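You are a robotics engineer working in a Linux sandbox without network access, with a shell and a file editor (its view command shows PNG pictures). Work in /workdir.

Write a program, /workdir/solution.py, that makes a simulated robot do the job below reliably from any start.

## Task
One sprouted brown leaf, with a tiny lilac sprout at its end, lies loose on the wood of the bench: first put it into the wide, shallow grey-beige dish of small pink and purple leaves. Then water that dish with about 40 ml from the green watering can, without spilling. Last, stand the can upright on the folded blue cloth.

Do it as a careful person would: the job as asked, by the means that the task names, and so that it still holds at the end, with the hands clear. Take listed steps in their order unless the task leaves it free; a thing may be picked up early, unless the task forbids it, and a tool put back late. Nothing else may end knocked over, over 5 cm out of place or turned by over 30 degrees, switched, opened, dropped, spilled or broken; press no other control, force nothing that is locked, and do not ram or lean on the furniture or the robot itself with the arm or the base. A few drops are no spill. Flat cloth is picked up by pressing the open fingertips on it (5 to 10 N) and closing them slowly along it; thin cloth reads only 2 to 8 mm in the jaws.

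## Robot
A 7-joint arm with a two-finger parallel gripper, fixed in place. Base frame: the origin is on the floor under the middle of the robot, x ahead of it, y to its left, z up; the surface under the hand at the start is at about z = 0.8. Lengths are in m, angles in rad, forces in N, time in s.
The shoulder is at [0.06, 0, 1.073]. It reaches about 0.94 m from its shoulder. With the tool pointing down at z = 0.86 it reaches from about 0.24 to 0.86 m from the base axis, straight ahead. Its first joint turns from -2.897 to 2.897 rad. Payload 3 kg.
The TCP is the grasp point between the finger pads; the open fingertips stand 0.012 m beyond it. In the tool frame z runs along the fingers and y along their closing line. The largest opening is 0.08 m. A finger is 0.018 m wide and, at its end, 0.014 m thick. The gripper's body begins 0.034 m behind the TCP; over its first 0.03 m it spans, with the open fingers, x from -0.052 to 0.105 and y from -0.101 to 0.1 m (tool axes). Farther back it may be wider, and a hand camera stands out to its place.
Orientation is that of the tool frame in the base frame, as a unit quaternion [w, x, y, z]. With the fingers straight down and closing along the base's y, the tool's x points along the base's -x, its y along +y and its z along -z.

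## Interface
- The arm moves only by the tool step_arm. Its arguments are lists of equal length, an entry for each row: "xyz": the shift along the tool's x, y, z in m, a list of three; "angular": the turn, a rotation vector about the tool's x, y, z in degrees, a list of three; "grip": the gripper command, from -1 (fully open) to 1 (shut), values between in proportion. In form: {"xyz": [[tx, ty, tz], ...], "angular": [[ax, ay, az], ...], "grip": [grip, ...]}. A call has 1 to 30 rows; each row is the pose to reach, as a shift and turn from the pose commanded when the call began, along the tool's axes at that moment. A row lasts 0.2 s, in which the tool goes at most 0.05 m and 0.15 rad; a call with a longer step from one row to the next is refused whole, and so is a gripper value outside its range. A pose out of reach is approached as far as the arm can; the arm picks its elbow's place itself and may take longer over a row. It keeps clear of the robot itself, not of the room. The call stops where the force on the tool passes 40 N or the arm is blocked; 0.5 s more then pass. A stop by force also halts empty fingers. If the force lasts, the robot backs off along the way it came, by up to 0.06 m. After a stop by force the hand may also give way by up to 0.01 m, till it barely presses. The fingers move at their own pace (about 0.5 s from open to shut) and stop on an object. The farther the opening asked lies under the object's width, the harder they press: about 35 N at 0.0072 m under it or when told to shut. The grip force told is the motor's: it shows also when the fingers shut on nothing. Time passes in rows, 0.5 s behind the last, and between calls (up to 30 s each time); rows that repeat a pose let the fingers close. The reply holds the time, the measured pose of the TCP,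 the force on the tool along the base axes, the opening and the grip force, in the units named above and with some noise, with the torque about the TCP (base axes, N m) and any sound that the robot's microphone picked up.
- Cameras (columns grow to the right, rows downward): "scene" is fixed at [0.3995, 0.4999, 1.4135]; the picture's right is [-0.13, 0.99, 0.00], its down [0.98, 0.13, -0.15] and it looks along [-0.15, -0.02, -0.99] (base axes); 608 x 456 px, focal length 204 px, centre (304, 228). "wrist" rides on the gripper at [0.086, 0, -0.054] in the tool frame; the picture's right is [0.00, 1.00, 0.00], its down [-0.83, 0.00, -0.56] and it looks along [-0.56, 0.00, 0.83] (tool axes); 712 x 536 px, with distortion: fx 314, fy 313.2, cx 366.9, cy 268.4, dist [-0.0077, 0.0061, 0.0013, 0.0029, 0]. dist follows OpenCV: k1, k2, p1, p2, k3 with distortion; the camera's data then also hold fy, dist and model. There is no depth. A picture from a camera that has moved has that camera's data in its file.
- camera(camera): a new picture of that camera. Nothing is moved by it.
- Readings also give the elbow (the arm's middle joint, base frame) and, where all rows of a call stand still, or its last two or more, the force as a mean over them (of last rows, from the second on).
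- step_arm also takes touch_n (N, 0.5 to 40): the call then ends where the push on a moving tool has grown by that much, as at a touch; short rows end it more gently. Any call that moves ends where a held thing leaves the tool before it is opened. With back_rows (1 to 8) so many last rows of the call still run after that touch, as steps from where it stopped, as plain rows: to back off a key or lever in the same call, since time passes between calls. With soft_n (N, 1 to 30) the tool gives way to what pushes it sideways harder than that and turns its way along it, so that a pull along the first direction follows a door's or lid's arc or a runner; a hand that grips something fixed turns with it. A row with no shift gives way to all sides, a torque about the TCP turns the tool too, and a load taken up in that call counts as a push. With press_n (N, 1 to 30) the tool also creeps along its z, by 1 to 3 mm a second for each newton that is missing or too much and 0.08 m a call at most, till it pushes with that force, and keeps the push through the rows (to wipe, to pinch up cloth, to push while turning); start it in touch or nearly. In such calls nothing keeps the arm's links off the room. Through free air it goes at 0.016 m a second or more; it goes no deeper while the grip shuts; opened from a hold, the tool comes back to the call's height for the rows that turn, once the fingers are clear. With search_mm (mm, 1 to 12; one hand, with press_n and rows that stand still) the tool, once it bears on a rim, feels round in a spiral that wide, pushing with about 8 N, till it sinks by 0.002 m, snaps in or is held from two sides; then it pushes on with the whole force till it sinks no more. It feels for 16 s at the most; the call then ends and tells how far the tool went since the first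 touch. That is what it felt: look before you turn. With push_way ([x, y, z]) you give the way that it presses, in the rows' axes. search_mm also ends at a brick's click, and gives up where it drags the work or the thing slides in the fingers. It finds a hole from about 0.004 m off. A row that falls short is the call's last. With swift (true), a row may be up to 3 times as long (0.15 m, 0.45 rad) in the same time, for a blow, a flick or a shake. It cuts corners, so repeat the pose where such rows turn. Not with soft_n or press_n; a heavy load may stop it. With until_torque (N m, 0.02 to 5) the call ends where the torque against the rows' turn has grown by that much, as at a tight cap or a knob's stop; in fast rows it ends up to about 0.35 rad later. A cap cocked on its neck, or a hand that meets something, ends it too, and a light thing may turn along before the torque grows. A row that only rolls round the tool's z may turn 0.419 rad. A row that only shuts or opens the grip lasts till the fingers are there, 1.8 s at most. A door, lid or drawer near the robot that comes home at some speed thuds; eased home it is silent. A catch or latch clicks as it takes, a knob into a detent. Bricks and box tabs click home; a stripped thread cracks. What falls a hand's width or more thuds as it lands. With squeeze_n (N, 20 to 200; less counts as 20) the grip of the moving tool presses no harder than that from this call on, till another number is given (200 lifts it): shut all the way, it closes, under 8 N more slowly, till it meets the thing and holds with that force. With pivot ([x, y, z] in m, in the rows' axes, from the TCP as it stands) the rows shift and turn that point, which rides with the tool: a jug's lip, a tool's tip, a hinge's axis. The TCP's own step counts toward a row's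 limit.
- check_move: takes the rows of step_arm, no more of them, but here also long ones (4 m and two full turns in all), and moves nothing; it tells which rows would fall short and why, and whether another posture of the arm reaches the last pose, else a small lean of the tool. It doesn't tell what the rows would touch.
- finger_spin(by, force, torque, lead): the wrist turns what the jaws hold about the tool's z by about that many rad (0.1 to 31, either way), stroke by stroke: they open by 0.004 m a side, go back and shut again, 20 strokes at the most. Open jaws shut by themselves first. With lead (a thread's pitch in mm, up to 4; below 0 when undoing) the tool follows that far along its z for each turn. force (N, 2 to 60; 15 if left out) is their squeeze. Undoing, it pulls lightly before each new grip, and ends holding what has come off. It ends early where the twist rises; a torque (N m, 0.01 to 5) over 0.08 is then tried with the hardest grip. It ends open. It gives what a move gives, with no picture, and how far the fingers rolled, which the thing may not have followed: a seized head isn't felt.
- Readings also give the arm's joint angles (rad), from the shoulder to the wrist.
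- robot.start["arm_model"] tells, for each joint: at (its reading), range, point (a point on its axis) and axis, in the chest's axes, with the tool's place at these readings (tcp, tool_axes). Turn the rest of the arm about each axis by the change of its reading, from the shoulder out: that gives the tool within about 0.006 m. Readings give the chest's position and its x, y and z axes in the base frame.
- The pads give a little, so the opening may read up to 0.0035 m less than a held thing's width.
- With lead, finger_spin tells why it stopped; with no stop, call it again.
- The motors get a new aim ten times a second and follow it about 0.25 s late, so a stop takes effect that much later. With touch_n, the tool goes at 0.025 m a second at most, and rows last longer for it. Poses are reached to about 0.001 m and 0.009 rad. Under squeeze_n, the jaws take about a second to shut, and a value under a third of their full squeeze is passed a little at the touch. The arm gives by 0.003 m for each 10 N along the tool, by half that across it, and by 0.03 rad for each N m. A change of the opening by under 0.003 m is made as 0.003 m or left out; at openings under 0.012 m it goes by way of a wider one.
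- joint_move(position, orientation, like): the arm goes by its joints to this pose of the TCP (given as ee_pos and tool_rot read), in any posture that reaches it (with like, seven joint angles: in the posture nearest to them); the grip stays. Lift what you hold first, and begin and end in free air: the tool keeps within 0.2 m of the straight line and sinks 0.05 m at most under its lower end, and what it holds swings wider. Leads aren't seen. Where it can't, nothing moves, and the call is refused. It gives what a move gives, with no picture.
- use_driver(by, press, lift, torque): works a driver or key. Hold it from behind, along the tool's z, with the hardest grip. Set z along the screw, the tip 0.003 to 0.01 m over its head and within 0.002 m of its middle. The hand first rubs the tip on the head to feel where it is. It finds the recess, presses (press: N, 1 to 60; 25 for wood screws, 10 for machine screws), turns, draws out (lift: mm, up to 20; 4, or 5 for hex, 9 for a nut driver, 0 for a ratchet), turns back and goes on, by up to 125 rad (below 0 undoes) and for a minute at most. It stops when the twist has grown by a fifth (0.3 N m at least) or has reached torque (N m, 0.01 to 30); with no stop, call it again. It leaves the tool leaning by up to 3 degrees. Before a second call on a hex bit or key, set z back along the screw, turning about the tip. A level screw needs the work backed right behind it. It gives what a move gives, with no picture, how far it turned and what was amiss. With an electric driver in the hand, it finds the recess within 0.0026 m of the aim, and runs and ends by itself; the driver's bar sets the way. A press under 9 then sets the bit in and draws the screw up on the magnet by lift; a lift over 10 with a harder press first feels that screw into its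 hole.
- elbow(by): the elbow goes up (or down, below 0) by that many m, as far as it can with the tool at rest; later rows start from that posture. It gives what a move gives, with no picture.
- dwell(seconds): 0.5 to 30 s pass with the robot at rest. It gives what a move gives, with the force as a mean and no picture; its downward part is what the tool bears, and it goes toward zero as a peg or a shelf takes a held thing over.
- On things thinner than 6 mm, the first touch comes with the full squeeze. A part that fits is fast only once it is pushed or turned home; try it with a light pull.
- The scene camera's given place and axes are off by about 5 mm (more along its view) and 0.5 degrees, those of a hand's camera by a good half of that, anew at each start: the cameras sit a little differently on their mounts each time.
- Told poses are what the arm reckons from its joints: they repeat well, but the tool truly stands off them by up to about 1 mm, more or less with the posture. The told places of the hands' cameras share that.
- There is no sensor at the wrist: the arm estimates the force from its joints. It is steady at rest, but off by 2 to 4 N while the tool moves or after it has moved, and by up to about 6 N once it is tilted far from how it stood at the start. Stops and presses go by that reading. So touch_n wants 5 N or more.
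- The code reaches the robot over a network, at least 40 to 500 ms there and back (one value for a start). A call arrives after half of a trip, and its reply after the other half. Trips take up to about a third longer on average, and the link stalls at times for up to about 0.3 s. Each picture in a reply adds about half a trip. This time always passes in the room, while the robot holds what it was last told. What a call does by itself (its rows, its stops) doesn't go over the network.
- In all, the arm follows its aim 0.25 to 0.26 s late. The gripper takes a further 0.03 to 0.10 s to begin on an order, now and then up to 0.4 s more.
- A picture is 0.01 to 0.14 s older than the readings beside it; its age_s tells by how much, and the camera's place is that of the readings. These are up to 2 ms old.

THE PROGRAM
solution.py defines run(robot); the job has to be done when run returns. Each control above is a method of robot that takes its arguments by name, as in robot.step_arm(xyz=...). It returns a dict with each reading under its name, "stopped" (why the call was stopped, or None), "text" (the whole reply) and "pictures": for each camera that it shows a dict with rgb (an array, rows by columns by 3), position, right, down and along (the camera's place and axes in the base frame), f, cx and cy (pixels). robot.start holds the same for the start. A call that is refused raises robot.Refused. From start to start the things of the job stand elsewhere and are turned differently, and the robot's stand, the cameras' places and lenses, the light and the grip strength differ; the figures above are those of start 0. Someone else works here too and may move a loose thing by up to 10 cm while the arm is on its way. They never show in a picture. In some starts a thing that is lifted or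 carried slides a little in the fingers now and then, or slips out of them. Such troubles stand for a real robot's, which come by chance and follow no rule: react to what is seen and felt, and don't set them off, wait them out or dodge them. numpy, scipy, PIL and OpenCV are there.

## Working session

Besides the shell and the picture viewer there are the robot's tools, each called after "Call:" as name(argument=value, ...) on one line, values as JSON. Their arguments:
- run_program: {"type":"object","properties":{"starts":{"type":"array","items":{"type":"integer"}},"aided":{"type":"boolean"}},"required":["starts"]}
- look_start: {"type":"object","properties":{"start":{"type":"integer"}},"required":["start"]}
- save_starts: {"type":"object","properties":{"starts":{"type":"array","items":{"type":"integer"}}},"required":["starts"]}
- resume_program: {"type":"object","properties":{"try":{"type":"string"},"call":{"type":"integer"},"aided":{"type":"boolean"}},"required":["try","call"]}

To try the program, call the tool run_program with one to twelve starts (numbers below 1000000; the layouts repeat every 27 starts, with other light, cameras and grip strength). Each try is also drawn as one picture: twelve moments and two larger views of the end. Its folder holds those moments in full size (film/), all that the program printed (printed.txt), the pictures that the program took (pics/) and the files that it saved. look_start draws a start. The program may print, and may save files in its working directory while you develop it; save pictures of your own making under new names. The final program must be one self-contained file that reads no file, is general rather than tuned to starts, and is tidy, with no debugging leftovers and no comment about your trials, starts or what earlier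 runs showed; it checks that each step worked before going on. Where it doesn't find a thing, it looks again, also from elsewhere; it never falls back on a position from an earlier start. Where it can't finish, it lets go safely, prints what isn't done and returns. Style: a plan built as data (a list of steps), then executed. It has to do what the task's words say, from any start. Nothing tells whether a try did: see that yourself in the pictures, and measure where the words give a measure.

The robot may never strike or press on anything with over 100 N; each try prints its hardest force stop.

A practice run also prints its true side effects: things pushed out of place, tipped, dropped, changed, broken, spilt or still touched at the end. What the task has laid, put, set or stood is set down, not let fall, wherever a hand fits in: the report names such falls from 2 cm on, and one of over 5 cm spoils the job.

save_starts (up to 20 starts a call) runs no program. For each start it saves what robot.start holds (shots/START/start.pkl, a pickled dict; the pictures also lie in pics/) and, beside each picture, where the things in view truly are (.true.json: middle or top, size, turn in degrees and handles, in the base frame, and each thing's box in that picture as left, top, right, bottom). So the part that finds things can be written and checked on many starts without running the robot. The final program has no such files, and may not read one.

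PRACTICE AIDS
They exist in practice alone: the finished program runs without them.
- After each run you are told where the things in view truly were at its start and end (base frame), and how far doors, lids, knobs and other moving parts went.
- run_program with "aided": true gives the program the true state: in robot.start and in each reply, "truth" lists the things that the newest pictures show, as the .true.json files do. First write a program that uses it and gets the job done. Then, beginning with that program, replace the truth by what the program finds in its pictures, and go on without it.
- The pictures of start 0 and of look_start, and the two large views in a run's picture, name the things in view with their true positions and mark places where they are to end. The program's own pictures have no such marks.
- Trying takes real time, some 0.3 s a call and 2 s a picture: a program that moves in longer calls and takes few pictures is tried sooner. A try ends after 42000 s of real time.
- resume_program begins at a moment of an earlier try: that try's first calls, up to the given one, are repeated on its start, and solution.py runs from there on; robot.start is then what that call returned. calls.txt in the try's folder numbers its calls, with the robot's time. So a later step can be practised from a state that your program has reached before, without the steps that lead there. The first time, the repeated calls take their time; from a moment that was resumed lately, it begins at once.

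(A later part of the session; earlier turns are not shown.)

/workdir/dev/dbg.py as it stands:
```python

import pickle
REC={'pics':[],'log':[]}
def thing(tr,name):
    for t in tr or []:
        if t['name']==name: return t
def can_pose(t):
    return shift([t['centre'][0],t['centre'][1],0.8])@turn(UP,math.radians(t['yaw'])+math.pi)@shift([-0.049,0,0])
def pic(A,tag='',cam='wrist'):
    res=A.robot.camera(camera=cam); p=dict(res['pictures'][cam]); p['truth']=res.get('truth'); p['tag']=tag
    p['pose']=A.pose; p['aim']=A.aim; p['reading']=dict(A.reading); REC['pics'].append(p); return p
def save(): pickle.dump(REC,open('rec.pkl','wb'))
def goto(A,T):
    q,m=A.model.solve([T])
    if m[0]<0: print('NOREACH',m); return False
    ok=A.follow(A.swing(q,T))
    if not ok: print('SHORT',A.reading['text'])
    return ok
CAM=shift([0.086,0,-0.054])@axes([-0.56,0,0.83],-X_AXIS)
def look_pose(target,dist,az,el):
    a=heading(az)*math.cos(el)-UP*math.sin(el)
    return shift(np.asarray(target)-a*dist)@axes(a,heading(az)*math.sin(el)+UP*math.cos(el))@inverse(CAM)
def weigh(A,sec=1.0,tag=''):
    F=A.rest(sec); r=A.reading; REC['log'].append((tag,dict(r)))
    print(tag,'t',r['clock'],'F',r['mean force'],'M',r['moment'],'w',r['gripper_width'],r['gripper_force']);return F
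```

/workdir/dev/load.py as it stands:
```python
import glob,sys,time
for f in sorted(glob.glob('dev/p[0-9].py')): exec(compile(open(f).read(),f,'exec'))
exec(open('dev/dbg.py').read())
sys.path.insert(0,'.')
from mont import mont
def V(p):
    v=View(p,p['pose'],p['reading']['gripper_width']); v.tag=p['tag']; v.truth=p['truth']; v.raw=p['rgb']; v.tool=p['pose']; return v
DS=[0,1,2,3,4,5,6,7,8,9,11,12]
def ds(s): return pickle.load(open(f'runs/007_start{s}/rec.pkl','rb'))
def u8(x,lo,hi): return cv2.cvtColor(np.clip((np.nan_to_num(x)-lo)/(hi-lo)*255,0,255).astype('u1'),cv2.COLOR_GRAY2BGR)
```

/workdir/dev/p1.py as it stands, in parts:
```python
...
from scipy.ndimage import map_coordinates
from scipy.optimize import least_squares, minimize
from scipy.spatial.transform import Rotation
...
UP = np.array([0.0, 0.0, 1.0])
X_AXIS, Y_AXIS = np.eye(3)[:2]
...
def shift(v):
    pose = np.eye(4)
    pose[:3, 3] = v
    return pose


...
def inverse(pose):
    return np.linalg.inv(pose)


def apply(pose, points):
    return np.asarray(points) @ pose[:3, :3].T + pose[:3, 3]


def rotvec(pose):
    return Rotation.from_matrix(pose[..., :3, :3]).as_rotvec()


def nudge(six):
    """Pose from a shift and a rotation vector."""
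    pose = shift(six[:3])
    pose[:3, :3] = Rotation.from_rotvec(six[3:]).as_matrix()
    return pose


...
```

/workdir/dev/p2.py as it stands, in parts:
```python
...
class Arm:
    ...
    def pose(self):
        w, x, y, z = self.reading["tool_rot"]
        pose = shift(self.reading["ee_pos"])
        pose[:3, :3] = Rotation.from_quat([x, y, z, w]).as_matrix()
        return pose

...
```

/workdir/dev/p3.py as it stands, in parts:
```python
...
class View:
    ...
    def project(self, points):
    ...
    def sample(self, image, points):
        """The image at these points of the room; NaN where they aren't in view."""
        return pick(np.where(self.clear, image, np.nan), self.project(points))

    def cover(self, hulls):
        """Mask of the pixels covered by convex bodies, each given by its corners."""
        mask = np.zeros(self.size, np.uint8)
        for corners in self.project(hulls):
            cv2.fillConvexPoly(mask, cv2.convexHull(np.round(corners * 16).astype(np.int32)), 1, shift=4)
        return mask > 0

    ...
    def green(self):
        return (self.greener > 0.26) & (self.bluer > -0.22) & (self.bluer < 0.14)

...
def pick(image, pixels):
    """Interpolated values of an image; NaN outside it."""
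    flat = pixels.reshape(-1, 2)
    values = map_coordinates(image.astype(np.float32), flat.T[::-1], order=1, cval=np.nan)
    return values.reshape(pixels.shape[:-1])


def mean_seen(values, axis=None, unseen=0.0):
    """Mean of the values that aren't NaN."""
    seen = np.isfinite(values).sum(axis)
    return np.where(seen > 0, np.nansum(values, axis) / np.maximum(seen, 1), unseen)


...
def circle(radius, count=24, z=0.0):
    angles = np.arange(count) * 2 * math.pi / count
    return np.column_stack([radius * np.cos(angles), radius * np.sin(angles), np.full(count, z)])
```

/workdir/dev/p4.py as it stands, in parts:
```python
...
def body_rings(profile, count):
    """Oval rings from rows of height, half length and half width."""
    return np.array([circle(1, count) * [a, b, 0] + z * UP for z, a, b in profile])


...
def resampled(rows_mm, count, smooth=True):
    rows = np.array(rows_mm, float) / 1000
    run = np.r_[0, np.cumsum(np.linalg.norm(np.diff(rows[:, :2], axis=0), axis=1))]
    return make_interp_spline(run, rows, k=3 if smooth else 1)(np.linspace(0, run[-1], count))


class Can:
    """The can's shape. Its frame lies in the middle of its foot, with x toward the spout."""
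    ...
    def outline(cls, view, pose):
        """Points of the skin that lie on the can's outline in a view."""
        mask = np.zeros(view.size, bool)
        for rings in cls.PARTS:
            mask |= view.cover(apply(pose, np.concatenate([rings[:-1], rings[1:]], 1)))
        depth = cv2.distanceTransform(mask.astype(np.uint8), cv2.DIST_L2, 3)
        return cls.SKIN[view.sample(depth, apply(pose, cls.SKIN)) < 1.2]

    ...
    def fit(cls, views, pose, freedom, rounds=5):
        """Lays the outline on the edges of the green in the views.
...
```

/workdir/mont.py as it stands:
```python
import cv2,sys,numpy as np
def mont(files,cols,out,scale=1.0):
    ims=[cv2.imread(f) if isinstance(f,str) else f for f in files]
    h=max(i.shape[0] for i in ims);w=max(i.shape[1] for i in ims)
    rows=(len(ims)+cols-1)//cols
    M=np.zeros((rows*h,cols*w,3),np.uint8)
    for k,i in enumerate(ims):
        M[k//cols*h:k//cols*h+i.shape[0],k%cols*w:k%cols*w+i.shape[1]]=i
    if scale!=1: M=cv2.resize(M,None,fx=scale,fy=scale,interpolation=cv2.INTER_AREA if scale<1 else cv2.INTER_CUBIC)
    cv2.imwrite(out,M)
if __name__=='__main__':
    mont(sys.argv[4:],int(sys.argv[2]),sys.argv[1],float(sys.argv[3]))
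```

View /workdir/v/a.png

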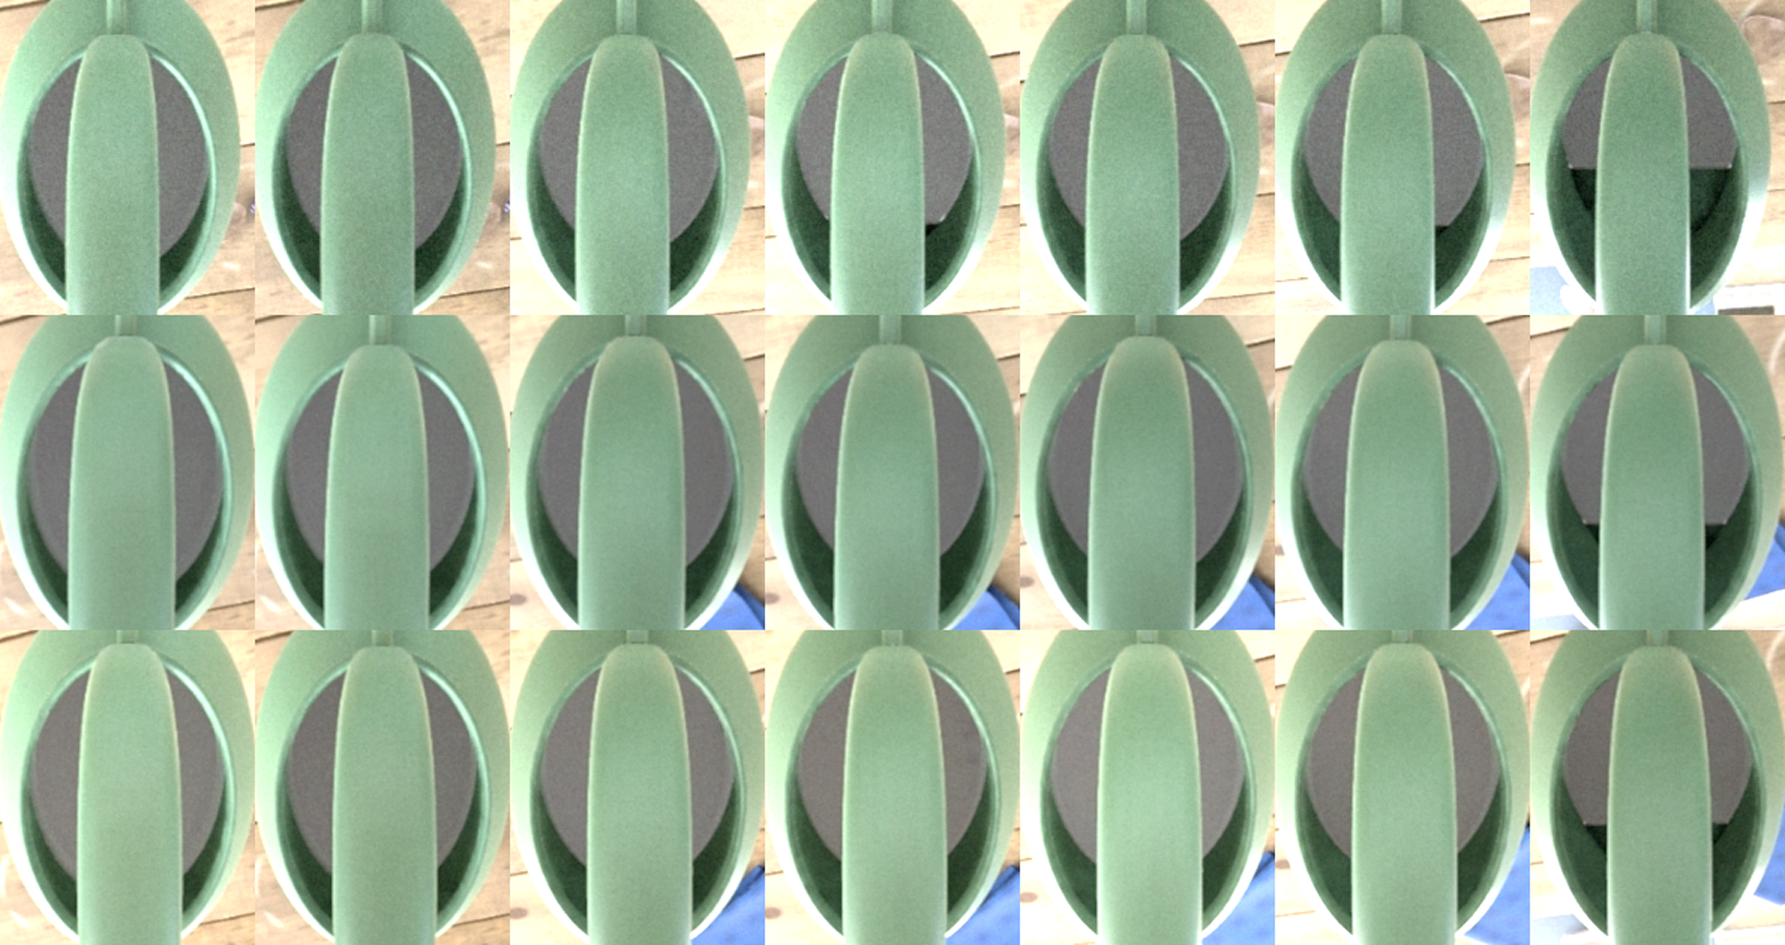

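```bash
cd /workdir && cat > dev/p5.py <<'E'
# -------------------------------------------------------------------- the water

class Water:
    """The water in the can: how much lies under a level, and where its edge is seen."""

    WALL = 0.002
    INSIDE = resampled(1000 * (Can.BODY - [0, WALL, WALL]), 126, smooth=False)[2:]

    @classmethod
    def volume(cls, pose, level):
        """Millilitres in a can in this pose, filled to this height in the room."""
        z, a, b = cls.INSIDE.T
        slope = np.maximum(np.hypot(a * pose[2, 0], b * pose[2, 1]), 1e-3)
        cut = np.clip((level - pose[2, 3] - z * pose[2, 2]) / slope, -1, 1)
        areas = a * b * (math.pi / 2 + np.arcsin(cut) + cut * np.sqrt(1 - cut * cut))
        return 1e6 * np.trapezoid(areas, z)

    @classmethod
    def kept(cls, pose):
        """Millilitres that a can in this pose holds without running over its spout."""
        return cls.volume(pose, apply(pose, Can.TIP)[2])

    @classmethod
    def lining(cls, view, pose):
        """Picture of the heights of the inner wall and floor seen through the mouth; NaN elsewhere."""
        z, a, b = cls.INSIDE[-1]
        mouth = view.cover([apply(pose, circle(1, 48) * [a - 0.002, b - 0.002, 0] + z * UP)])
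        rings = Can.PARTS[1][8:]
        handle = view.cover(apply(pose, np.concatenate([rings[:-1], rings[1:]], 1)))
        rows, columns = np.nonzero(mouth & view.clear & ~grown(handle, 3))
        heights = np.full(view.size, np.nan)
        if len(rows):
            eye = apply(inverse(pose), view.pose[:3, 3])
            rays = view.rays(np.column_stack([columns, rows])) @ pose[:3, :3]
            p, d = eye[:2] / cls.INSIDE[20, 1:], rays[:, :2] / cls.INSIDE[20, 1:]
            square, half = (d * d).sum(1), d @ p
            wall = (np.sqrt(np.maximum(half * half - square * (p @ p - 1), 0)) - half) / square
            floor = (cls.INSIDE[0, 0] - eye[2]) / rays[:, 2]
            heights[rows, columns] = apply(pose, eye + rays * np.minimum(wall, floor)[:, None])[:, 2]
        return heights

    @classmethod
    def read(cls, view, pose):
        """Millilitres in the can, from the edge of the grey water on the green lining; None if it isn't seen."""
        heights = cls.lining(view, pose)
        steep = np.hypot(*np.gradient(heights))
        seen = np.isfinite(steep)
        if seen.sum() < 300:
            return None
        z, steep, grey = heights[seen], steep[seen], view.rgb[seen] @ [1.0, -1.6, 1.0]
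        order = np.argsort(z)
        level = z[order[np.cumsum(grey[order] - grey.mean()).argmax()]]

        def step(level, near):
            wet = 0.5 + 0.5 * np.tanh((level - z[near]) / (1.5 * steep[near]))
            colours = np.polyfit(wet, grey[near], 1)
            return np.polyval(colours, wet) - grey[near], colours[0]

        for _ in range(2):
            near = abs(z - level) < 6 * steep
            if min((z[near] < level).sum(), (z[near] > level).sum()) < 20:
                return None
            level = minimize_scalar(lambda h: np.sum(step(h, near)[0] ** 2), method="bounded",
                                    bounds=(level - 0.003, level + 0.003), options={"xatol": 1e-5}).x
        misses, contrast = step(level, near)
        return cls.volume(pose, level) if contrast > 2 * misses.std() else None


E
sed -i 's/from scipy.optimize import least_squares, minimize$/from scipy.optimize import least_squares, minimize_scalar/' dev/p1.py
python - <<'E'
s=open('/workdir/dev/p3.py').read()
s=s.replace('''def mean_seen(''','''def grown(mask, pixels):
    return cv2.dilate(mask.astype(np.uint8), np.ones((2 * pixels + 1,) * 2)) > 0


def mean_seen(''')
open('/workdir/dev/p3.py','w').write(s)
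E
cat > dev/t2.py <<'E'
exec(open('dev/load.py').read())
np.set_printoptions(precision=2,suppress=True,linewidth=200)
HELD=np.array([0.003,0.001,0.003,0.03,0.05,0.02])
for s in (3,10,23):
    d=pickle.load(open(f'runs/008_start{s}/rec.pkl','rb')); G=d['G']; H=inverse(G); last=None; rows={}
    for p in d['pics']:
        if p['tag'][0] not in 'tb': continue
        t=time.time(); v=V(p); T=v.pose@inverse(CAM)
        P,sh=Can.fit([v],T@H,HELD,rounds=3); t1=time.time()
        if last is None: H=inverse(T)@P; last=1
        vol=Water.read(v,P); v0=Water.read(v,T@H)
        D=G@inverse(T)@P
        rows.setdefault(p['tag'],[]).append((vol or np.nan,v0 or np.nan,Water.kept(P),np.degrees(rotvec(D))[1],sh))
    print('time',t1-t,time.time()-t1)
    for k,r in rows.items():
        r=np.array(r); F=np.array([l['mean force'][2] for t,l in d['log'] if 't%s'%(int(t) if not isinstance(t,str) else t)==k])
        print(s,k,r[:,0].round(),'fix',r[[0,-1],1].round(),'kept',r[-1,2].round(),'pitch',r[[0,-1],3],'sh %.2f'%r[-1,4],(102*(F-F[0])).round() if len(F) else '')
E
python dev/t2.py
```

```text
time 0.0377194881439209 0.017555713653564453
3 t0 [nan nan nan] fix [nan nan] kept 943.0 pitch [2.98 3.89] sh 0.06 
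3 t10 [nan] fix [nan nan] kept 943.0 pitch [10.12 10.12] sh 0.12 
3 t15 [nan] fix [nan nan] kept 943.0 pitch [5.11 5.11] sh 0.04 
3 t20 [nan] fix [nan nan] kept 943.0 pitch [3.43 3.43] sh 0.14 
3 t22 [nan] fix [nan nan] kept 943.0 pitch [3.2 3.2] sh 0.08 
3 t24 [nan] fix [nan nan] kept 943.0 pitch [3.69 3.69] sh 0.11 
3 t25 [ nan  nan  nan 403.] fix [nan nan] kept 943.0 pitch [4.39 3.61] sh 0.10 [ 0. -1. -1.]
3 t26 [ nan  nan  nan 412.] fix [nan nan] kept 943.0 pitch [2.88 3.02] sh 0.09 [0. 4. 4.]
3 t27 [nan nan nan nan] fix [nan nan] kept 943.0 pitch [7.07 3.92] sh 0.08 [ 0. -2. -8.]
3 t28 [460.  nan  nan  nan] fix [nan nan] kept 943.0 pitch [3.42 2.79] sh 0.06 [ 0. -3. -5.]
3 t29 [447.  nan  nan  nan] fix [nan nan] kept 943.0 pitch [ 2.5  -0.19] sh 0.09 [0. 1. 2.]
3 t30 [ nan  nan 490.  nan] fix [nan nan] kept 943.0 pitch [ 3.26 -0.94] sh 0.12 [0. 2. 1.]
3 t31 [nan nan nan nan] fix [nan nan] kept 943.0 pitch [2.91 3.77] sh 0.07 [ 0. -1.  1.]
3 t32 [nan nan nan nan] fix [nan nan] kept 943.0 pitch [3.99 6.42] sh 0.11 [0. 2. 1.]
3 t33 [nan nan nan nan] fix [nan nan] kept 943.0 pitch [5.03 5.88] sh 0.08 [ 0. -4. -3.]
3 t34 [nan nan nan nan] fix [nan nan] kept 943.0 pitch [3.36 3.8 ] sh 0.10 [0. 4. 5.]
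3 t35 [nan nan nan nan] fix [nan nan] kept 943.0 pitch [5.52 8.69] sh 0.09 [0. 4. 5.]
3 t36 [nan nan nan nan] fix [nan nan] kept 943.0 pitch [5.83 3.12] sh 0.10 [0. 0. 2.]
3 t37 [nan nan nan nan] fix [nan nan] kept 943.0 pitch [4.38 7.24] sh 0.05 [ 0. 10. 18.]
3 t38 [nan nan nan nan nan nan nan nan nan] fix [nan nan] kept 943.0 pitch [3.13 3.13] sh 0.08 [ 0.  8. 14. 16. 20. 23. 20. 19.]
3 t39 [nan nan nan nan nan nan nan nan nan] fix [nan nan] kept 943.0 pitch [10.89  7.2 ] sh 0.09 [ 0.  9. 16. 19. 16. 14. 13. 14.]
3 b24 [nan] fix [nan nan] kept 943.0 pitch [3.18 3.18] sh 0.03 
3 b22 [nan] fix [nan nan] kept 943.0 pitch [13.51 13.51] sh 0.04 
3 b20 [nan] fix [nan nan] kept 943.0 pitch [5. 5.] sh 0.15 
3 b15 [nan] fix [nan nan] kept 943.0 pitch [5.39 5.39] sh 0.14 
3 b10 [nan] fix [nan nan] kept 943.0 pitch [3.97 3.97] sh 0.10 
3 b0 [nan] fix [nan nan] kept 943.0 pitch [3.05 3.05] sh 0.10 
time 0.03409767150878906 0.016284942626953125
10 t0 [nan nan nan] fix [nan nan] kept 943.0 pitch [0.02 1.02] sh 0.02 
10 t10 [nan] fix [nan nan] kept 943.0 pitch [-0.67 -0.67] sh 0.09 
10 t15 [nan] fix [nan nan] kept 943.0 pitch [0.6 0.6] sh 0.03 
10 t20 [nan] fix [nan nan] kept 943.0 pitch [1.43 1.43] sh 0.01 
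10 t22 [nan] fix [nan nan] kept 943.0 pitch [-0.2 -0.2] sh 0.01 
10 t24 [nan] fix [nan nan] kept 943.0 pitch [3.14 3.14] sh 0.04 
10 t25 [nan nan nan nan] fix [nan nan] kept 943.0 pitch [-0.   -0.35] sh 0.05 [0. 0. 1.]
10 t26 [nan nan nan nan] fix [nan nan] kept 943.0 pitch [1.8  2.36] sh 0.04 [ 0. -1. -1.]
10 t27 [nan nan nan nan] fix [nan nan] kept 943.0 pitch [0.45 0.3 ] sh 0.09 [ 0. -3. -2.]
10 t28 [nan nan nan nan] fix [nan nan] kept 943.0 pitch [ 0.59 -0.08] sh 0.01 [ 0. -3. -6.]
10 t29 [nan nan nan nan] fix [nan nan] kept 943.0 pitch [-1.58  0.1 ] sh 0.07 [0. 3. 4.]
10 t30 [nan nan nan nan] fix [nan nan] kept 943.0 pitch [0.1  0.02] sh 0.02 [ 0. -1. -1.]
10 t31 [nan nan nan nan] fix [nan nan] kept 943.0 pitch [ 0.12 -3.23] sh 0.04 [0. 0. 1.]
10 t32 [nan nan nan nan] fix [nan nan] kept 943.0 pitch [0.16 0.69] sh 0.04 [0. 2. 1.]
10 t33 [nan nan nan nan] fix [nan nan] kept 943.0 pitch [-0.15  1.98] sh 0.11 [ 0.  7. 16.]
10 t34 [nan nan nan nan nan nan nan nan nan] fix [nan nan] kept 943.0 pitch [0.99 0.17] sh 0.07 [ 0.  9. 16. 26. 27. 27. 23. 23.]
10 t35 [nan nan nan nan nan nan nan nan nan] fix [nan nan] kept 943.0 pitch [ 0.08 -2.03] sh 0.08 [ 0. 10. 16. 27. 27. 26. 24. 22.]
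10 b24 [nan] fix [nan nan] kept 943.0 pitch [-0.08 -0.08] sh 0.03 
10 b22 [nan] fix [nan nan] kept 943.0 pitch [1.4 1.4] sh 0.12 
10 b20 [nan] fix [nan nan] kept 943.0 pitch [-1.23 -1.23] sh 0.08 
10 b15 [nan] fix [nan nan] kept 943.0 pitch [0.04 0.04] sh 0.05 
10 b10 [nan] fix [nan nan] kept 943.0 pitch [0.42 0.42] sh 0.07 
10 b0 [nan] fix [nan nan] kept 943.0 pitch [0.03 0.03] sh 0.04 
time 0.03424382209777832 0.01610255241394043
23 t0 [nan nan nan] fix [nan nan] kept 943.0 pitch [-0.    0.03] sh 0.09 
23 t10 [nan] fix [nan nan] kept 943.0 pitch [-0.16 -0.16] sh 0.10 
23 t15 [nan] fix [nan nan] kept 943.0 pitch [0.42 0.42] sh 0.10 
23 t20 [nan] fix [nan nan] kept 943.0 pitch [2.36 2.36] sh 0.03 
23 t22 [nan] fix [nan nan] kept 943.0 pitch [1.53 1.53] sh 0.05 
23 t24 [nan] fix [nan nan] kept 943.0 pitch [-0.4 -0.4] sh 0.04 
23 t25 [nan nan nan nan] fix [nan nan] kept 943.0 pitch [0.46 6.81] sh 0.09 [0. 1. 1.]
23 t26 [nan nan nan nan] fix [nan nan] kept 943.0 pitch [0.76 1.41] sh 0.05 [ 0.  1. -1.]
23 t27 [nan nan nan nan] fix [nan nan] kept 943.0 pitch [-0.33  1.49] sh 0.04 [ 0.  2. -1.]
23 t28 [nan nan nan nan] fix [nan nan] kept 943.0 pitch [ 0.93 -0.2 ] sh 0.07 [0. 1. 2.]
23 t29 [nan nan nan nan] fix [nan nan] kept 943.0 pitch [-0.    0.39] sh 0.07 [ 0. -8. -4.]
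23 t30 [nan nan nan nan] fix [nan nan] kept 943.0 pitch [4.46 6.61] sh 0.10 [ 0.  0. -1.]
23 t31 [nan nan nan nan] fix [nan nan] kept 943.0 pitch [0.81 7.  ] sh 0.05 [ 0. -1.  0.]
23 t32 [nan nan nan nan] fix [nan nan] kept 943.0 pitch [ 3.18 -0.89] sh 0.09 [ 0. -1.  0.]
23 t33 [nan nan nan nan] fix [nan nan] kept 943.0 pitch [0.2  0.76] sh 0.11 [ 0.  2. -1.]
23 t34 [nan nan nan nan] fix [nan nan] kept 943.0 pitch [1.77 0.02] sh 0.07 [ 0. -2. -3.]
23 t35 [nan nan nan nan] fix [nan nan] kept 943.0 pitch [ 0.02 -2.17] sh 0.02 [0. 6. 8.]
23 t36 [nan nan nan nan nan nan nan nan nan] fix [nan nan] kept 943.0 pitch [-0.83 -0.14] sh 0.10 [ 0.  9. 16. 21. 23. 22. 21. 23.]
23 t37 [nan nan nan nan nan nan nan nan nan] fix [nan nan] kept 943.0 pitch [ 0.65 -0.56] sh 0.10 [ 0. 10. 16. 21. 21. 20. 21. 22.]
23 b24 [nan] fix [nan nan] kept 943.0 pitch [8.02 8.02] sh 0.08 
23 b22 [nan] fix [nan nan] kept 943.0 pitch [0.56 0.56] sh 0.06 
23 b20 [nan] fix [nan nan] kept 943.0 pitch [0.9 0.9] sh 0.03 
23 b15 [nan] fix [nan nan] kept 943.0 pitch [-0.86 -0.86] sh 0.02 
23 b10 [nan] fix [nan nan] kept 943.0 pitch [0.83 0.83] sh 0.11 
23 b0 [nan] fix [nan nan] kept 943.0 pitch [0.03 0.03] sh 0.11 
```

```bash
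cd /workdir && cat > dev/t2.py <<'E'
exec(open('dev/load.py').read())
np.set_printoptions(precision=2,suppress=True,linewidth=200)
HELD=np.array([0.003,0.001,0.003,0.03,0.05,0.02])
for s in map(int,sys.argv[1:]):
    d=pickle.load(open(f'runs/008_start{s}/rec.pkl','rb')); G=d['G']; H=None; rows={}
    for p in d['pics']:
        if p['tag'][0] not in 'tb': continue
        t=time.time(); v=V(p)
        if H is None: H=inverse(v.pose)@Can.fit([v],p['pose']@inverse(G),HELD)[0]; print(p['along'],p['position'],p['reading']['tool_rot'])
        P,sh=Can.fit([v],v.pose@H,HELD,rounds=3); t1=time.time()
        vol=Water.read(v,P); v0=Water.read(v,v.pose@H)
        D=inverse(v.pose@H)@P
        rows.setdefault(p['tag'],[]).append((vol or np.nan,v0 or np.nan,Water.kept(P),np.degrees(rotvec(D))[1],sh))
    print('time',t1-t,time.time()-t1)
    for k,r in rows.items():
        if k in('t10','t15','t22','t25','t27','t29','b22','b15','b10'): continue
        r=np.array(r); F=np.array([l['mean force'][2] for t,l in d['log'] if 't%s'%(int(t) if not isinstance(t,str) else t)==k])
        print(s,k,r[:,0].round(),'fix',r[[0,-1],1].round(),'kept',r[-1,2].round(),'pitch',r[[0,-1],3],'sh %.2f'%r[-1,4],(102*(F-F[0])).round() if len(F) else '')
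E
python dev/t2.py 3 10
```

```text
[-0.05 -0.32 -0.94] [0.16 0.63 1.13] [-0.085, 0.755, 0.643, 0.098]
time 0.040825843811035156 0.015854835510253906
3 t0 [211. 174. 200.] fix [207. 201.] kept 943.0 pitch [0.72 0.42] sh 0.85 
3 t20 [251.] fix [191. 191.] kept 764.0 pitch [-1.19 -1.19] sh 0.78 
3 t24 [nan] fix [227. 227.] kept 531.0 pitch [2.07 2.07] sh 0.65 
3 t26 [252. 267. 255. 241.] fix [239. 241.] kept 529.0 pitch [-0.03  0.  ] sh 0.00 [0. 4. 4.]
3 t28 [264. 268. 267. 267.] fix [256. 251.] kept 358.0 pitch [1.25 2.56] sh 0.73 [ 0. -3. -5.]
3 t30 [273. 265. 272. 268.] fix [253. 257.] kept 377.0 pitch [4.05 0.  ] sh 0.71 [0. 2. 1.]
3 t31 [267. 273. 276. 265.] fix [243. 256.] kept 288.0 pitch [3.71 1.2 ] sh 0.71 [ 0. -1.  1.]
3 t32 [282. 280. 281. 265.] fix [256. 258.] kept 303.0 pitch [ 2.97 -0.13] sh 0.70 [0. 2. 1.]
3 t33 [269. 271. 269. 276.] fix [259. 258.] kept 242.0 pitch [-0.48  0.58] sh 0.68 [ 0. -4. -3.]
3 t34 [272. 278. 279. 278.] fix [253. 256.] kept 157.0 pitch [3.53 2.37] sh 0.52 [0. 4. 5.]
3 t35 [256. 277. 278. 277.] fix [244. 257.] kept 143.0 pitch [1.44 1.9 ] sh 0.57 [0. 4. 5.]
3 t36 [264. 265. 273. 275.] fix [246. 254.] kept 84.0 pitch [2.3  3.68] sh 0.73 [0. 0. 2.]
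3 t37 [264. 256. 252. 243.] fix [248. 228.] kept 103.0 pitch [0.49 1.6 ] sh 0.69 [ 0. 10. 18.]
3 t38 [236. 227. 218. 208. 203. 204. 201. 202. 202.] fix [220. 192.] kept 86.0 pitch [3.14 1.48] sh 0.60 [ 0.  8. 14. 16. 20. 23. 20. 19.]
3 t39 [199. 190. 181. 175. 174. 173. 174. 175. 176.] fix [190. 166.] kept 64.0 pitch [4.67 1.78] sh 0.62 [ 0.  9. 16. 19. 16. 14. 13. 14.]
3 b24 [176.] fix [166. 166.] kept 521.0 pitch [2.17 2.17] sh 0.72 
3 b20 [169.] fix [165. 165.] kept 725.0 pitch [-0.1 -0.1] sh 0.76 
3 b0 [nan] fix [125. 125.] kept 943.0 pitch [3.48 3.48] sh 0.81 
[-0.07 -0.32 -0.94] [0.2  0.63 1.13] [-0.081, 0.775, 0.618, 0.104]
time 0.03949999809265137 0.015288114547729492
10 t0 [323. 322. 328.] fix [319. 328.] kept 943.0 pitch [-0.17  0.11] sh 0.93 
10 t20 [346.] fix [345. 345.] kept 693.0 pitch [2.59 2.59] sh 0.75 
10 t24 [346.] fix [346. 346.] kept 640.0 pitch [-0. -0.] sh 0.00 
10 t26 [389. 350. 402. 378.] fix [351. 350.] kept 511.0 pitch [0.45 1.96] sh 0.64 [ 0. -1. -1.]
10 t28 [388. 386. 385. 393.] fix [350. 349.] kept 501.0 pitch [0.47 0.27] sh 0.70 [ 0. -3. -6.]
10 t30 [397. 375. 374. 376.] fix [355. 345.] kept 389.0 pitch [-0.41  1.3 ] sh 0.78 [ 0. -1. -1.]
10 t31 [374. 376. 398. 374.] fix [340. 344.] kept 343.0 pitch [0.94 1.22] sh 0.75 [0. 0. 1.]
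10 t32 [408. 378. 400. 393.] fix [342. 333.] kept 434.0 pitch [-0.81 -2.03] sh 0.67 [0. 2. 1.]
10 t33 [374. 364. 360. 349.] fix [328. 308.] kept 286.0 pitch [0.06 0.82] sh 0.75 [ 0.  7. 16.]
10 t34 [299. 335. 326. 320. 280. 282. 285. 287. 297.] fix [299. 267.] kept 232.0 pitch [0.   1.39] sh 0.73 [ 0.  9. 16. 26. 27. 27. 23. 23.]
10 t35 [324. 271. 255. 242. 251. 250. 251. 257. 245.] fix [269. 242.] kept 258.0 pitch [ 0.79 -0.44] sh 0.72 [ 0. 10. 16. 27. 27. 26. 24. 22.]
10 b24 [259.] fix [236. 236.] kept 653.0 pitch [-0.2 -0.2] sh 0.82 
10 b20 [256.] fix [239. 239.] kept 774.0 pitch [-0.44 -0.44] sh 0.87 
10 b0 [231.] fix [231. 231.] kept 943.0 pitch [0. 0.] sh 0.00 
```

```bash
cd /workdir && cat > /tmp/a.py <<'E'
exec(open('dev/load.py').read())
HELD=np.array([0.003,0.001,0.003,0.03,0.05,0.02])
ims=[]
for s,t in ((3,'t0'),(3,'t35'),(10,'t33'),(23,'t35')):
    d=pickle.load(open(f'runs/008_start{s}/rec.pkl','rb'))
    p={p['tag']:p for p in d['pics']}[t]; v=V(p); P=p['pose']@inverse(d['G'])
    K=3
    im=cv2.resize(np.clip(255*(p['rgb'][...,::-1]/170)**0.8,0,255).astype('u1'),None,fx=K,fy=K,interpolation=cv2.INTER_CUBIC)
    m=cv2.resize(u8(v.green.astype(float),0,1),None,fx=K,fy=K,interpolation=cv2.INTER_NEAREST)
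    z,a,b=Water.INSIDE[-1]
    for pts,c in ((Can.outline(v,P),(0,0,255)),(circle(1,48)*[a,b,0]+z*UP,(255,0,0))):
        for x,y in v.project(apply(P,pts)):
            for i in (im,m): cv2.circle(i,(int((x+0.5)*K),int((y+0.5)*K)),1,c,-1)
    ims+= [im[30*K:370*K,270*K:470*K],m[30*K:370*K,270*K:470*K]]
mont(ims[::2]+ims[1::2],4,'v/a.png',0.75)
E
python /tmp/a.py
```

```text
(no output)
```

View /workdir/v/a.png

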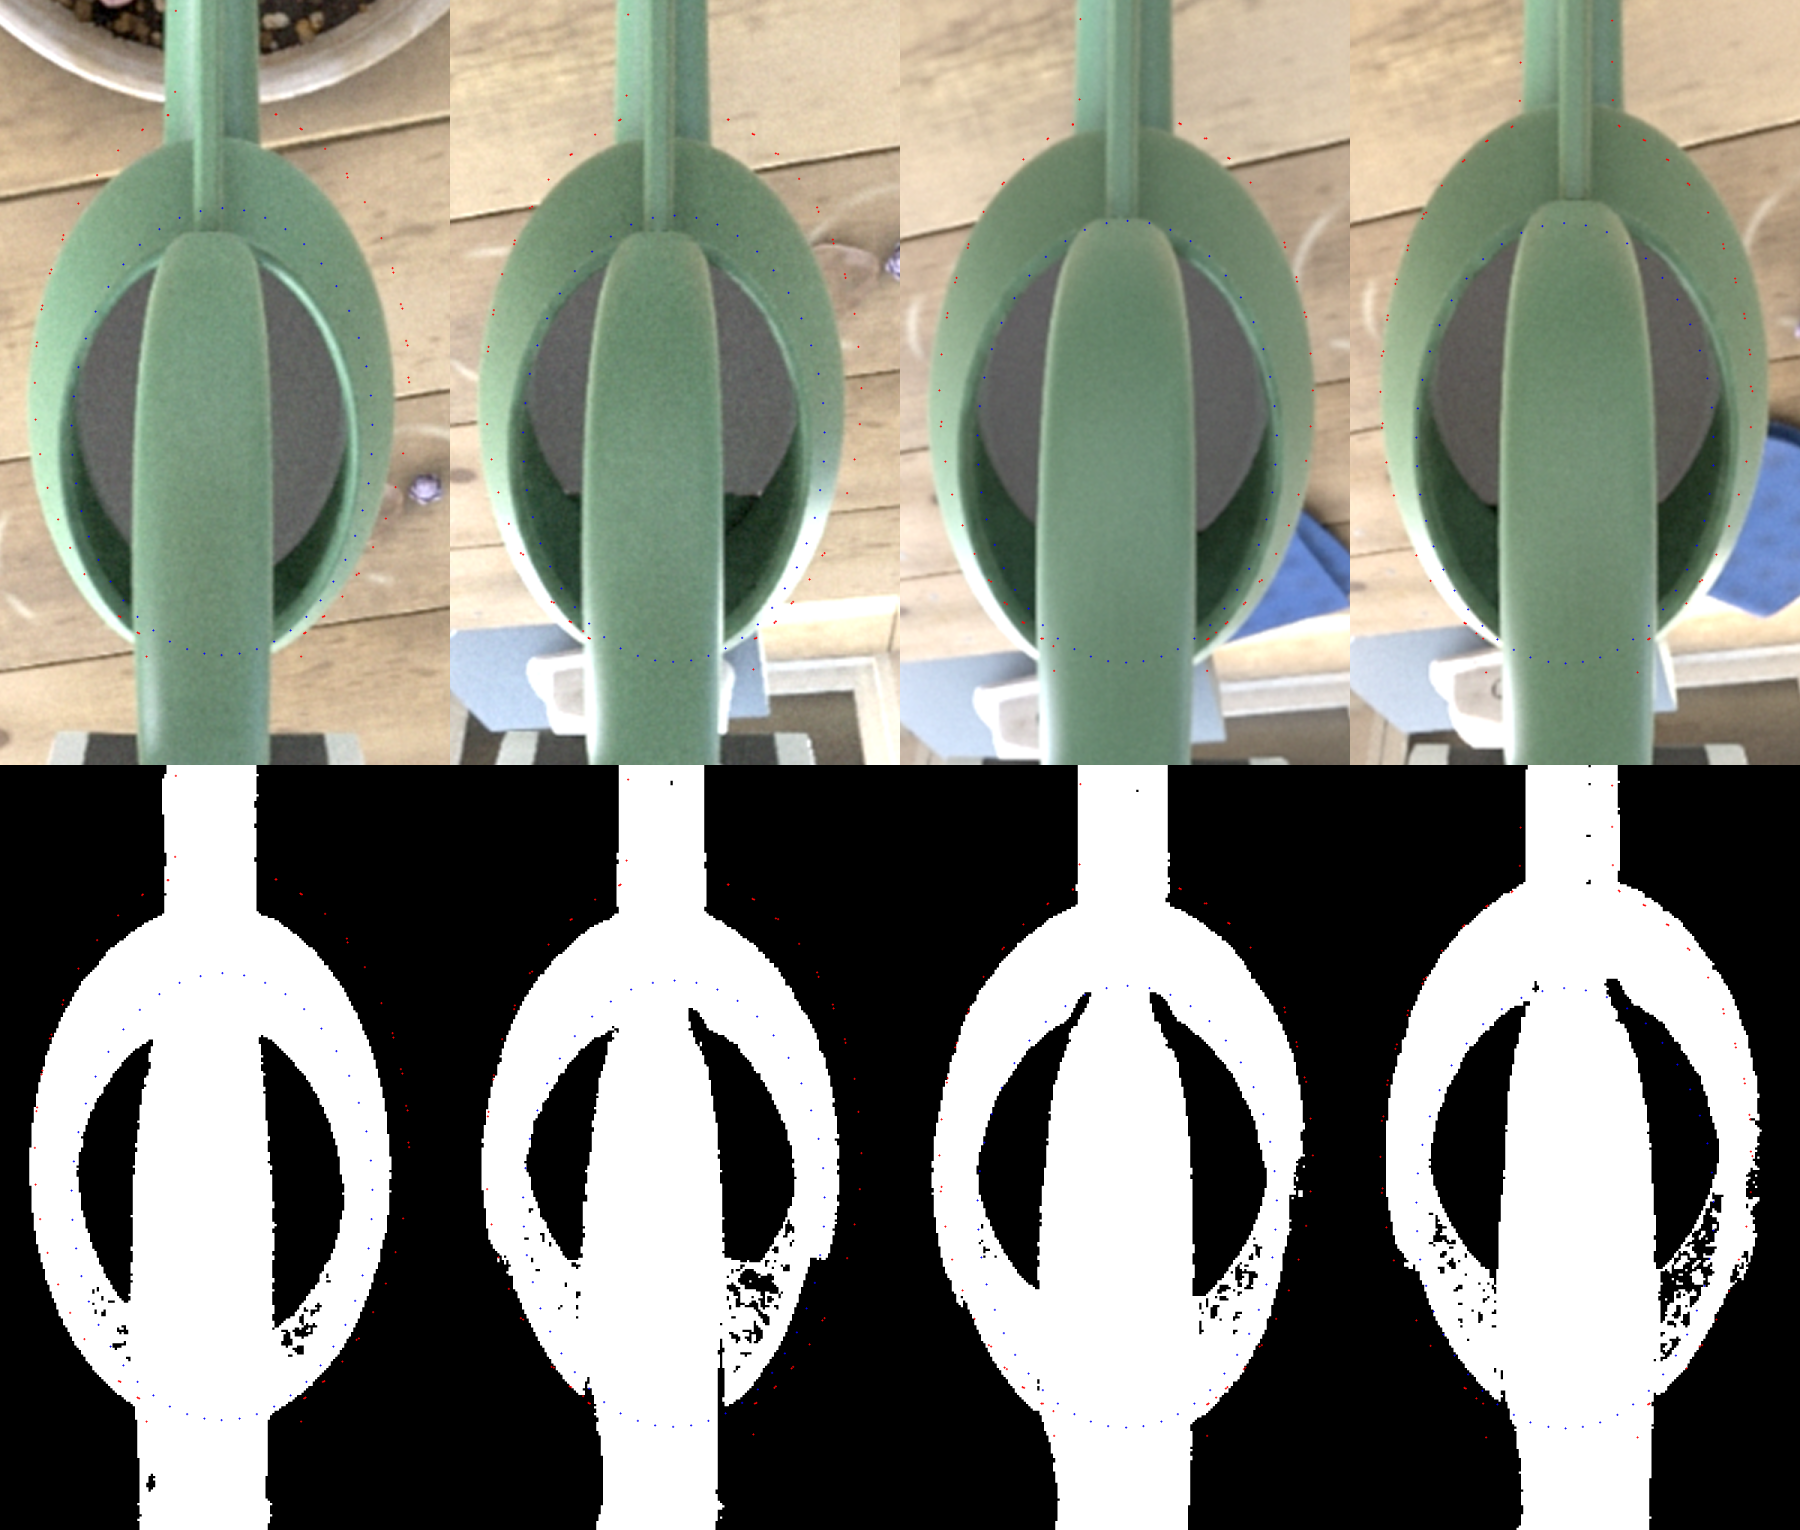

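```bash
cd /workdir && cat > dev/held.py <<'E'
class Held:
    MOUTH=[0.040,0.0265,0.126,0.0]
    HW=0.0083
    GRIP=np.array([-0.041,0,0.177])
    SP=resampled(1000*Can.HANDLE[20:,:2],40)
    @classmethod
    def edges(cls,view,pose):
        a,b,z,x=cls.MOUTH
        ring=circle(1,120); mouth=ring*[a,b,0]+[x,0,z]; out=ring*[1/a,1/b,0]; out/=np.linalg.norm(out,axis=1,keepdims=True)
        rings=Can.PARTS[1][8:]
        handle=view.cover(apply(pose,np.concatenate([rings[:-1],rings[1:]],1)))
        k=view.sample(grown(handle,3),apply(pose,mouth))<0.5
        hs=np.array([[x,s*cls.HW,z] for x,z in cls.SP for s in(-1,1)]); hn=-np.sign(hs*Y_AXIS)
        j=view.sample(~grown(~view.cover([apply(pose,mouth)]),4),apply(pose,hs))>0.5
        # shoulder
        sh=body_rings(resampled(1000*Can.BODY[11:18],12,False),72)
        px=view.project(apply(pose,sh)); c=view.project(apply(pose,[0,0,0.085]))
        far=np.linalg.norm(px-c,axis=2).argmax(0); so=sh[far,np.arange(72)]; sn=circle(1,72)
        i=(so[:,0]>-0.01)&(abs(so[:,1])>0.02)
        return np.vstack([mouth[k],hs[j],so[i]]),np.vstack([out[k],hn[j],sn[i]]),np.r_[np.zeros(k.sum()),np.ones(j.sum()),2*np.ones(i.sum())]
    @classmethod
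    def fit(cls,view,pose,freedom=np.array([0.003,0.003,0.003,0.05,0.08,0.03]),reaches=(20,8,3,3),full=False):
        light=np.log(view.rgb[...,1]+30); six=np.zeros(6)
        at=lambda s: pose@shift(cls.GRIP)@nudge(s*freedom)@shift(-cls.GRIP)
        for reach in reaches:
            P=at(six); pts,nrm,kind=cls.edges(view,P)
            px=view.project(apply(P,pts)); n=view.project(apply(P,pts+0.001*nrm))-px; n/=np.linalg.norm(n,axis=1,keepdims=True)
            ts=np.arange(-reach-1,reach+1.01,0.25); L=px[:,None]+ts[:,None]*n[:,None]
            prof=np.where(kind[:,None]<2,pick(light,L),-pick(view.greener,L))
            rise=np.nan_to_num(prof[:,8:]-prof[:,:-8]); best=rise.max(1)
            w=np.maximum(rise-0.7*best[:,None],0)*(abs(np.arange(rise.shape[1])-rise.argmax(1)[:,None])<8)+1e-9
            off=w@ts[4:-4]/w.sum(1); ok=best>0.1
            goal=px+off[:,None]*n
            miss=lambda s: ((view.project(apply(at(s),pts))-goal)*n).sum(1)[ok]
            six=least_squares(lambda s:np.r_[miss(s),s],six,loss='cauchy',f_scale=max(reach/4,0.75),max_nfev=10).x
        m=miss(six)
        if full: return at(six),pts[ok],kind[ok],m,goal[ok],n[ok]
        return at(six),float(np.sum(abs(m)<1)/len(pts))
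E
cat > dev/t2.py <<'E'
exec(open('dev/load.py').read()); exec(open('dev/held.py').read())
np.set_printoptions(precision=2,suppress=True,linewidth=200)
for s in map(int,sys.argv[1:]):
    d=pickle.load(open(f'runs/008_start{s}/rec.pkl','rb')); G=d['G']; H=None; rows={}
    for p in d['pics']:
        if p['tag'][0] not in 'tb': continue
        t=time.time(); v=V(p)
        if H is None: H=inverse(v.pose)@Held.fit(v,p['pose']@inverse(G))[0]
        P,sh=Held.fit(v,v.pose@H); t1=time.time()
        vol=Water.read(v,P)
        D=shift(-Held.GRIP)@inverse(v.pose@H)@P@shift(Held.GRIP)
        rows.setdefault(p['tag'],[]).append((vol or np.nan,np.degrees(np.arcsin(-P[2,0])),Water.kept(P),np.degrees(rotvec(D))[1],sh,D[0,3]*1000,D[2,3]*1000,thing(p['truth'],'watering can')['tilt']))
    print('time',t1-t,time.time()-t1)
    for k,r in rows.items():
        if k in('t15','t22','t25','t27','t29','b22','b15','b10'): continue
        r=np.array(r); F=np.array([l['mean force'][2] for t,l in d['log'] if 't%s'%(int(t) if not isinstance(t,str) else t)==k])
        print(s,k,r[:,0].round(),'tilt %.1f (%d)'%(r[-1,1],r[-1,7]),'kept',r[-1,2].round(),'pitch',r[[0,-1],3],r[-1,5:7].round(1),'sh %.2f'%r[-1,4],(102*(F-F[0])).round() if len(F)>3 else '')
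E
python dev/t2.py 3 10 23
```

```text
time 0.04109621047973633 0.008815288543701172
3 t0 [243. 246. 246.] tilt -1.4 (0) kept 943.0 pitch [-0.05 -0.13] [-0.2 -0.1] sh 0.63 
3 t10 [254.] tilt 8.5 (10) kept 943.0 pitch [-0.01 -0.01] [-0.1  0.2] sh 0.59 
3 t20 [245.] tilt 18.6 (20) kept 810.0 pitch [0.27 0.27] [0.2 0.6] sh 0.61 
3 t24 [258.] tilt 22.6 (24) kept 702.0 pitch [0.1 0.1] [0.  0.8] sh 0.62 
3 t26 [256. 259. 252. 260.] tilt 24.6 (26) kept 639.0 pitch [0.08 0.01] [-0.   0.7] sh 0.62 
3 t28 [254. 257. 248. 254.] tilt 26.8 (28) kept 567.0 pitch [0.22 0.24] [0.3 1. ] sh 0.62 
3 t30 [254. 267. 260. 257.] tilt 28.7 (30) kept 501.0 pitch [0.09 0.04] [0.2 0.9] sh 0.66 
3 t31 [234. 248. 250. 248.] tilt 29.8 (31) kept 460.0 pitch [0.28 0.08] [0.2 1. ] sh 0.62 
3 t32 [246. 249. 249. 249.] tilt 30.7 (32) kept 424.0 pitch [0.15 0.1 ] [0.2 0.9] sh 0.64 
3 t33 [250. 248. 247. 248.] tilt 31.7 (33) kept 385.0 pitch [0.07 0.12] [0.2 1. ] sh 0.62 
3 t34 [243. 247. 247. 245.] tilt 32.9 (34) kept 339.0 pitch [0.21 0.29] [0.5 1. ] sh 0.61 
3 t35 [235. 247. 246. 248.] tilt 33.8 (35) kept 303.0 pitch [0.02 0.2 ] [0.4 1.1] sh 0.64 
3 t36 [236. 245. 244. 246.] tilt 34.5 (36) kept 276.0 pitch [0.2  0.06] [0.3 1. ] sh 0.62 
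3 t37 [240. 234. 227. 220.] tilt 35.9 (37) kept 226.0 pitch [0.27 0.33] [0.6 1.2] sh 0.64 
3 t38 [212. 208. 200. 192. 187. 187. 187. 187. 188.] tilt 36.8 (38) kept 199.0 pitch [0.38 0.23] [0.6 1.3] sh 0.64 [ 0.  8. 14. 16. 20. 23. 20. 19.]
3 t39 [186. 177. 170. 165. 164. 165. 164. 164. 164.] tilt 37.6 (39) kept 174.0 pitch [0.01 0.07] [0.4 1.1] sh 0.63 [ 0.  9. 16. 19. 16. 14. 13. 14.]
3 b24 [155.] tilt 22.9 (24) kept 694.0 pitch [0.2 0.2] [0.4 0.8] sh 0.61 
3 b20 [173.] tilt 18.6 (20) kept 810.0 pitch [-0.03 -0.03] [0.1 0.5] sh 0.60 
3 b0 [177.] tilt -1.6 (0) kept 943.0 pitch [-0.39 -0.39] [-0.3 -0.2] sh 0.64 
time 0.04819488525390625 0.009058713912963867
10 t0 [325. 326. 331.] tilt -0.3 (3) kept 943.0 pitch [-0.01 -0.  ] [-0.  -0.1] sh 0.55 
10 t10 [322.] tilt 9.9 (13) kept 940.0 pitch [0.43 0.43] [0.4 0.7] sh 0.52 
10 t20 [331.] tilt 20.0 (23) kept 773.0 pitch [0.5 0.5] [0.4 1.4] sh 0.56 
10 t24 [330.] tilt 24.4 (27) kept 645.0 pitch [0.57 0.57] [0.5 1.5] sh 0.54 
10 t26 [336. 332. 334. 339.] tilt 25.9 (28) kept 596.0 pitch [0.48 0.27] [-0.  1.] sh 0.60 
10 t28 [329. 334. 332. 328.] tilt 28.2 (30) kept 519.0 pitch [0.61 0.53] [0.1 1.5] sh 0.56 
10 t30 [344. 340. 343. 334.] tilt 29.8 (32) kept 460.0 pitch [0.15 0.22] [-0.3  0.9] sh 0.58 
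10 t31 [331. 335. 337. 333.] tilt 31.0 (33) kept 414.0 pitch [0.14 0.18] [-0.4  1. ] sh 0.60 
10 t32 [340. 332. 329. 330.] tilt 31.6 (34) kept 390.0 pitch [-0.13 -0.15] [-0.8  0.8] sh 0.57 
10 t33 [323. 314. 307. 305.] tilt 32.5 (35) kept 354.0 pitch [-0.01 -0.18] [-0.9  0.7] sh 0.60 
10 t34 [300. 296. 283. 283. 274. 269. 270. 267. 267.] tilt 33.3 (35) kept 321.0 pitch [-0.13 -0.28] [-1.3  0.6] sh 0.58 [ 0.  9. 16. 26. 27. 27. 23. 23.]
10 t35 [264. 249. 242. 236. 235. 236. 235. 235. 236.] tilt 34.1 (36) kept 290.0 pitch [-0.17 -0.55] [-1.9  0.1] sh 0.59 [ 0. 10. 16. 27. 27. 26. 24. 22.]
10 b24 [242.] tilt 22.9 (25) kept 691.0 pitch [-0.67 -0.67] [-2.1 -0.3] sh 0.58 
10 b20 [249.] tilt 18.8 (21) kept 803.0 pitch [-0.83 -0.83] [-2.3 -0.7] sh 0.57 
10 b0 [242.] tilt -1.3 (1) kept 943.0 pitch [-0.99 -0.99] [-2.6 -1.2] sh 0.54 
time 0.04803776741027832 0.007937908172607422
23 t0 [286. 299. 291.] tilt -2.2 (0) kept 943.0 pitch [-0.04  0.02] [-0.   0.1] sh 0.53 
23 t10 [288.] tilt 7.8 (10) kept 943.0 pitch [0.28 0.28] [0.2 0.7] sh 0.52 
23 t20 [296.] tilt 17.9 (20) kept 825.0 pitch [0.26 0.26] [0.3 0.9] sh 0.57 
23 t24 [301.] tilt 22.2 (24) kept 714.0 pitch [0.46 0.46] [0.6 0.9] sh 0.55 
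23 t26 [304. 301. 298. 300.] tilt 23.8 (26) kept 666.0 pitch [0.35 0.16] [0.2 1.3] sh 0.54 
23 t28 [293. 299. 298. 302.] tilt 25.9 (28) kept 599.0 pitch [0.43 0.19] [0.2 1.1] sh 0.56 
23 t30 [301. 302. 302. 296.] tilt 28.1 (30) kept 520.0 pitch [0.15 0.41] [0.4 1.4] sh 0.59 
23 t31 [307. 299. 300. 300.] tilt 29.1 (31) kept 485.0 pitch [0.36 0.39] [0.6 1.4] sh 0.57 
23 t32 [305. 307. 313. 312.] tilt 29.6 (32) kept 465.0 pitch [-0.02 -0.08] [0.2 0.8] sh 0.57 
23 t33 [290. 297. 297. 305.] tilt 30.9 (33) kept 417.0 pitch [0.42 0.2 ] [0.5 1.2] sh 0.58 
23 t34 [302. 306. 306. 307.] tilt 31.8 (34) kept 381.0 pitch [0.21 0.14] [0.5 1. ] sh 0.56 
23 t35 [299. 297. 288. 291.] tilt 32.9 (35) kept 339.0 pitch [0.47 0.27] [0.5 1.1] sh 0.58 
23 t36 [294. 282. 274. 266. 261. 265. 264. 260. 260.] tilt 33.7 (35) kept 308.0 pitch [0.2 0.2] [0.2 0.7] sh 0.61 [ 0.  9. 16. 21. 23. 22. 21. 23.]
23 t37 [255. 246. 241. 236. 231. 231. 232. 231. 231.] tilt 34.6 (36) kept 272.0 pitch [0.2  0.18] [0.1 0.8] sh 0.63 [ 0. 10. 16. 21. 21. 20. 21. 22.]
23 b24 [249.] tilt 21.6 (24) kept 730.0 pitch [-0.47 -0.47] [-0.8  0.1] sh 0.56 
23 b20 [243.] tilt 17.7 (19) kept 830.0 pitch [0.05 0.05] [-0.3  0.2] sh 0.54 
23 b0 [233.] tilt -2.9 (1) kept 943.0 pitch [-0.43 -0.43] [-0.9 -0.6] sh 0.53 
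```

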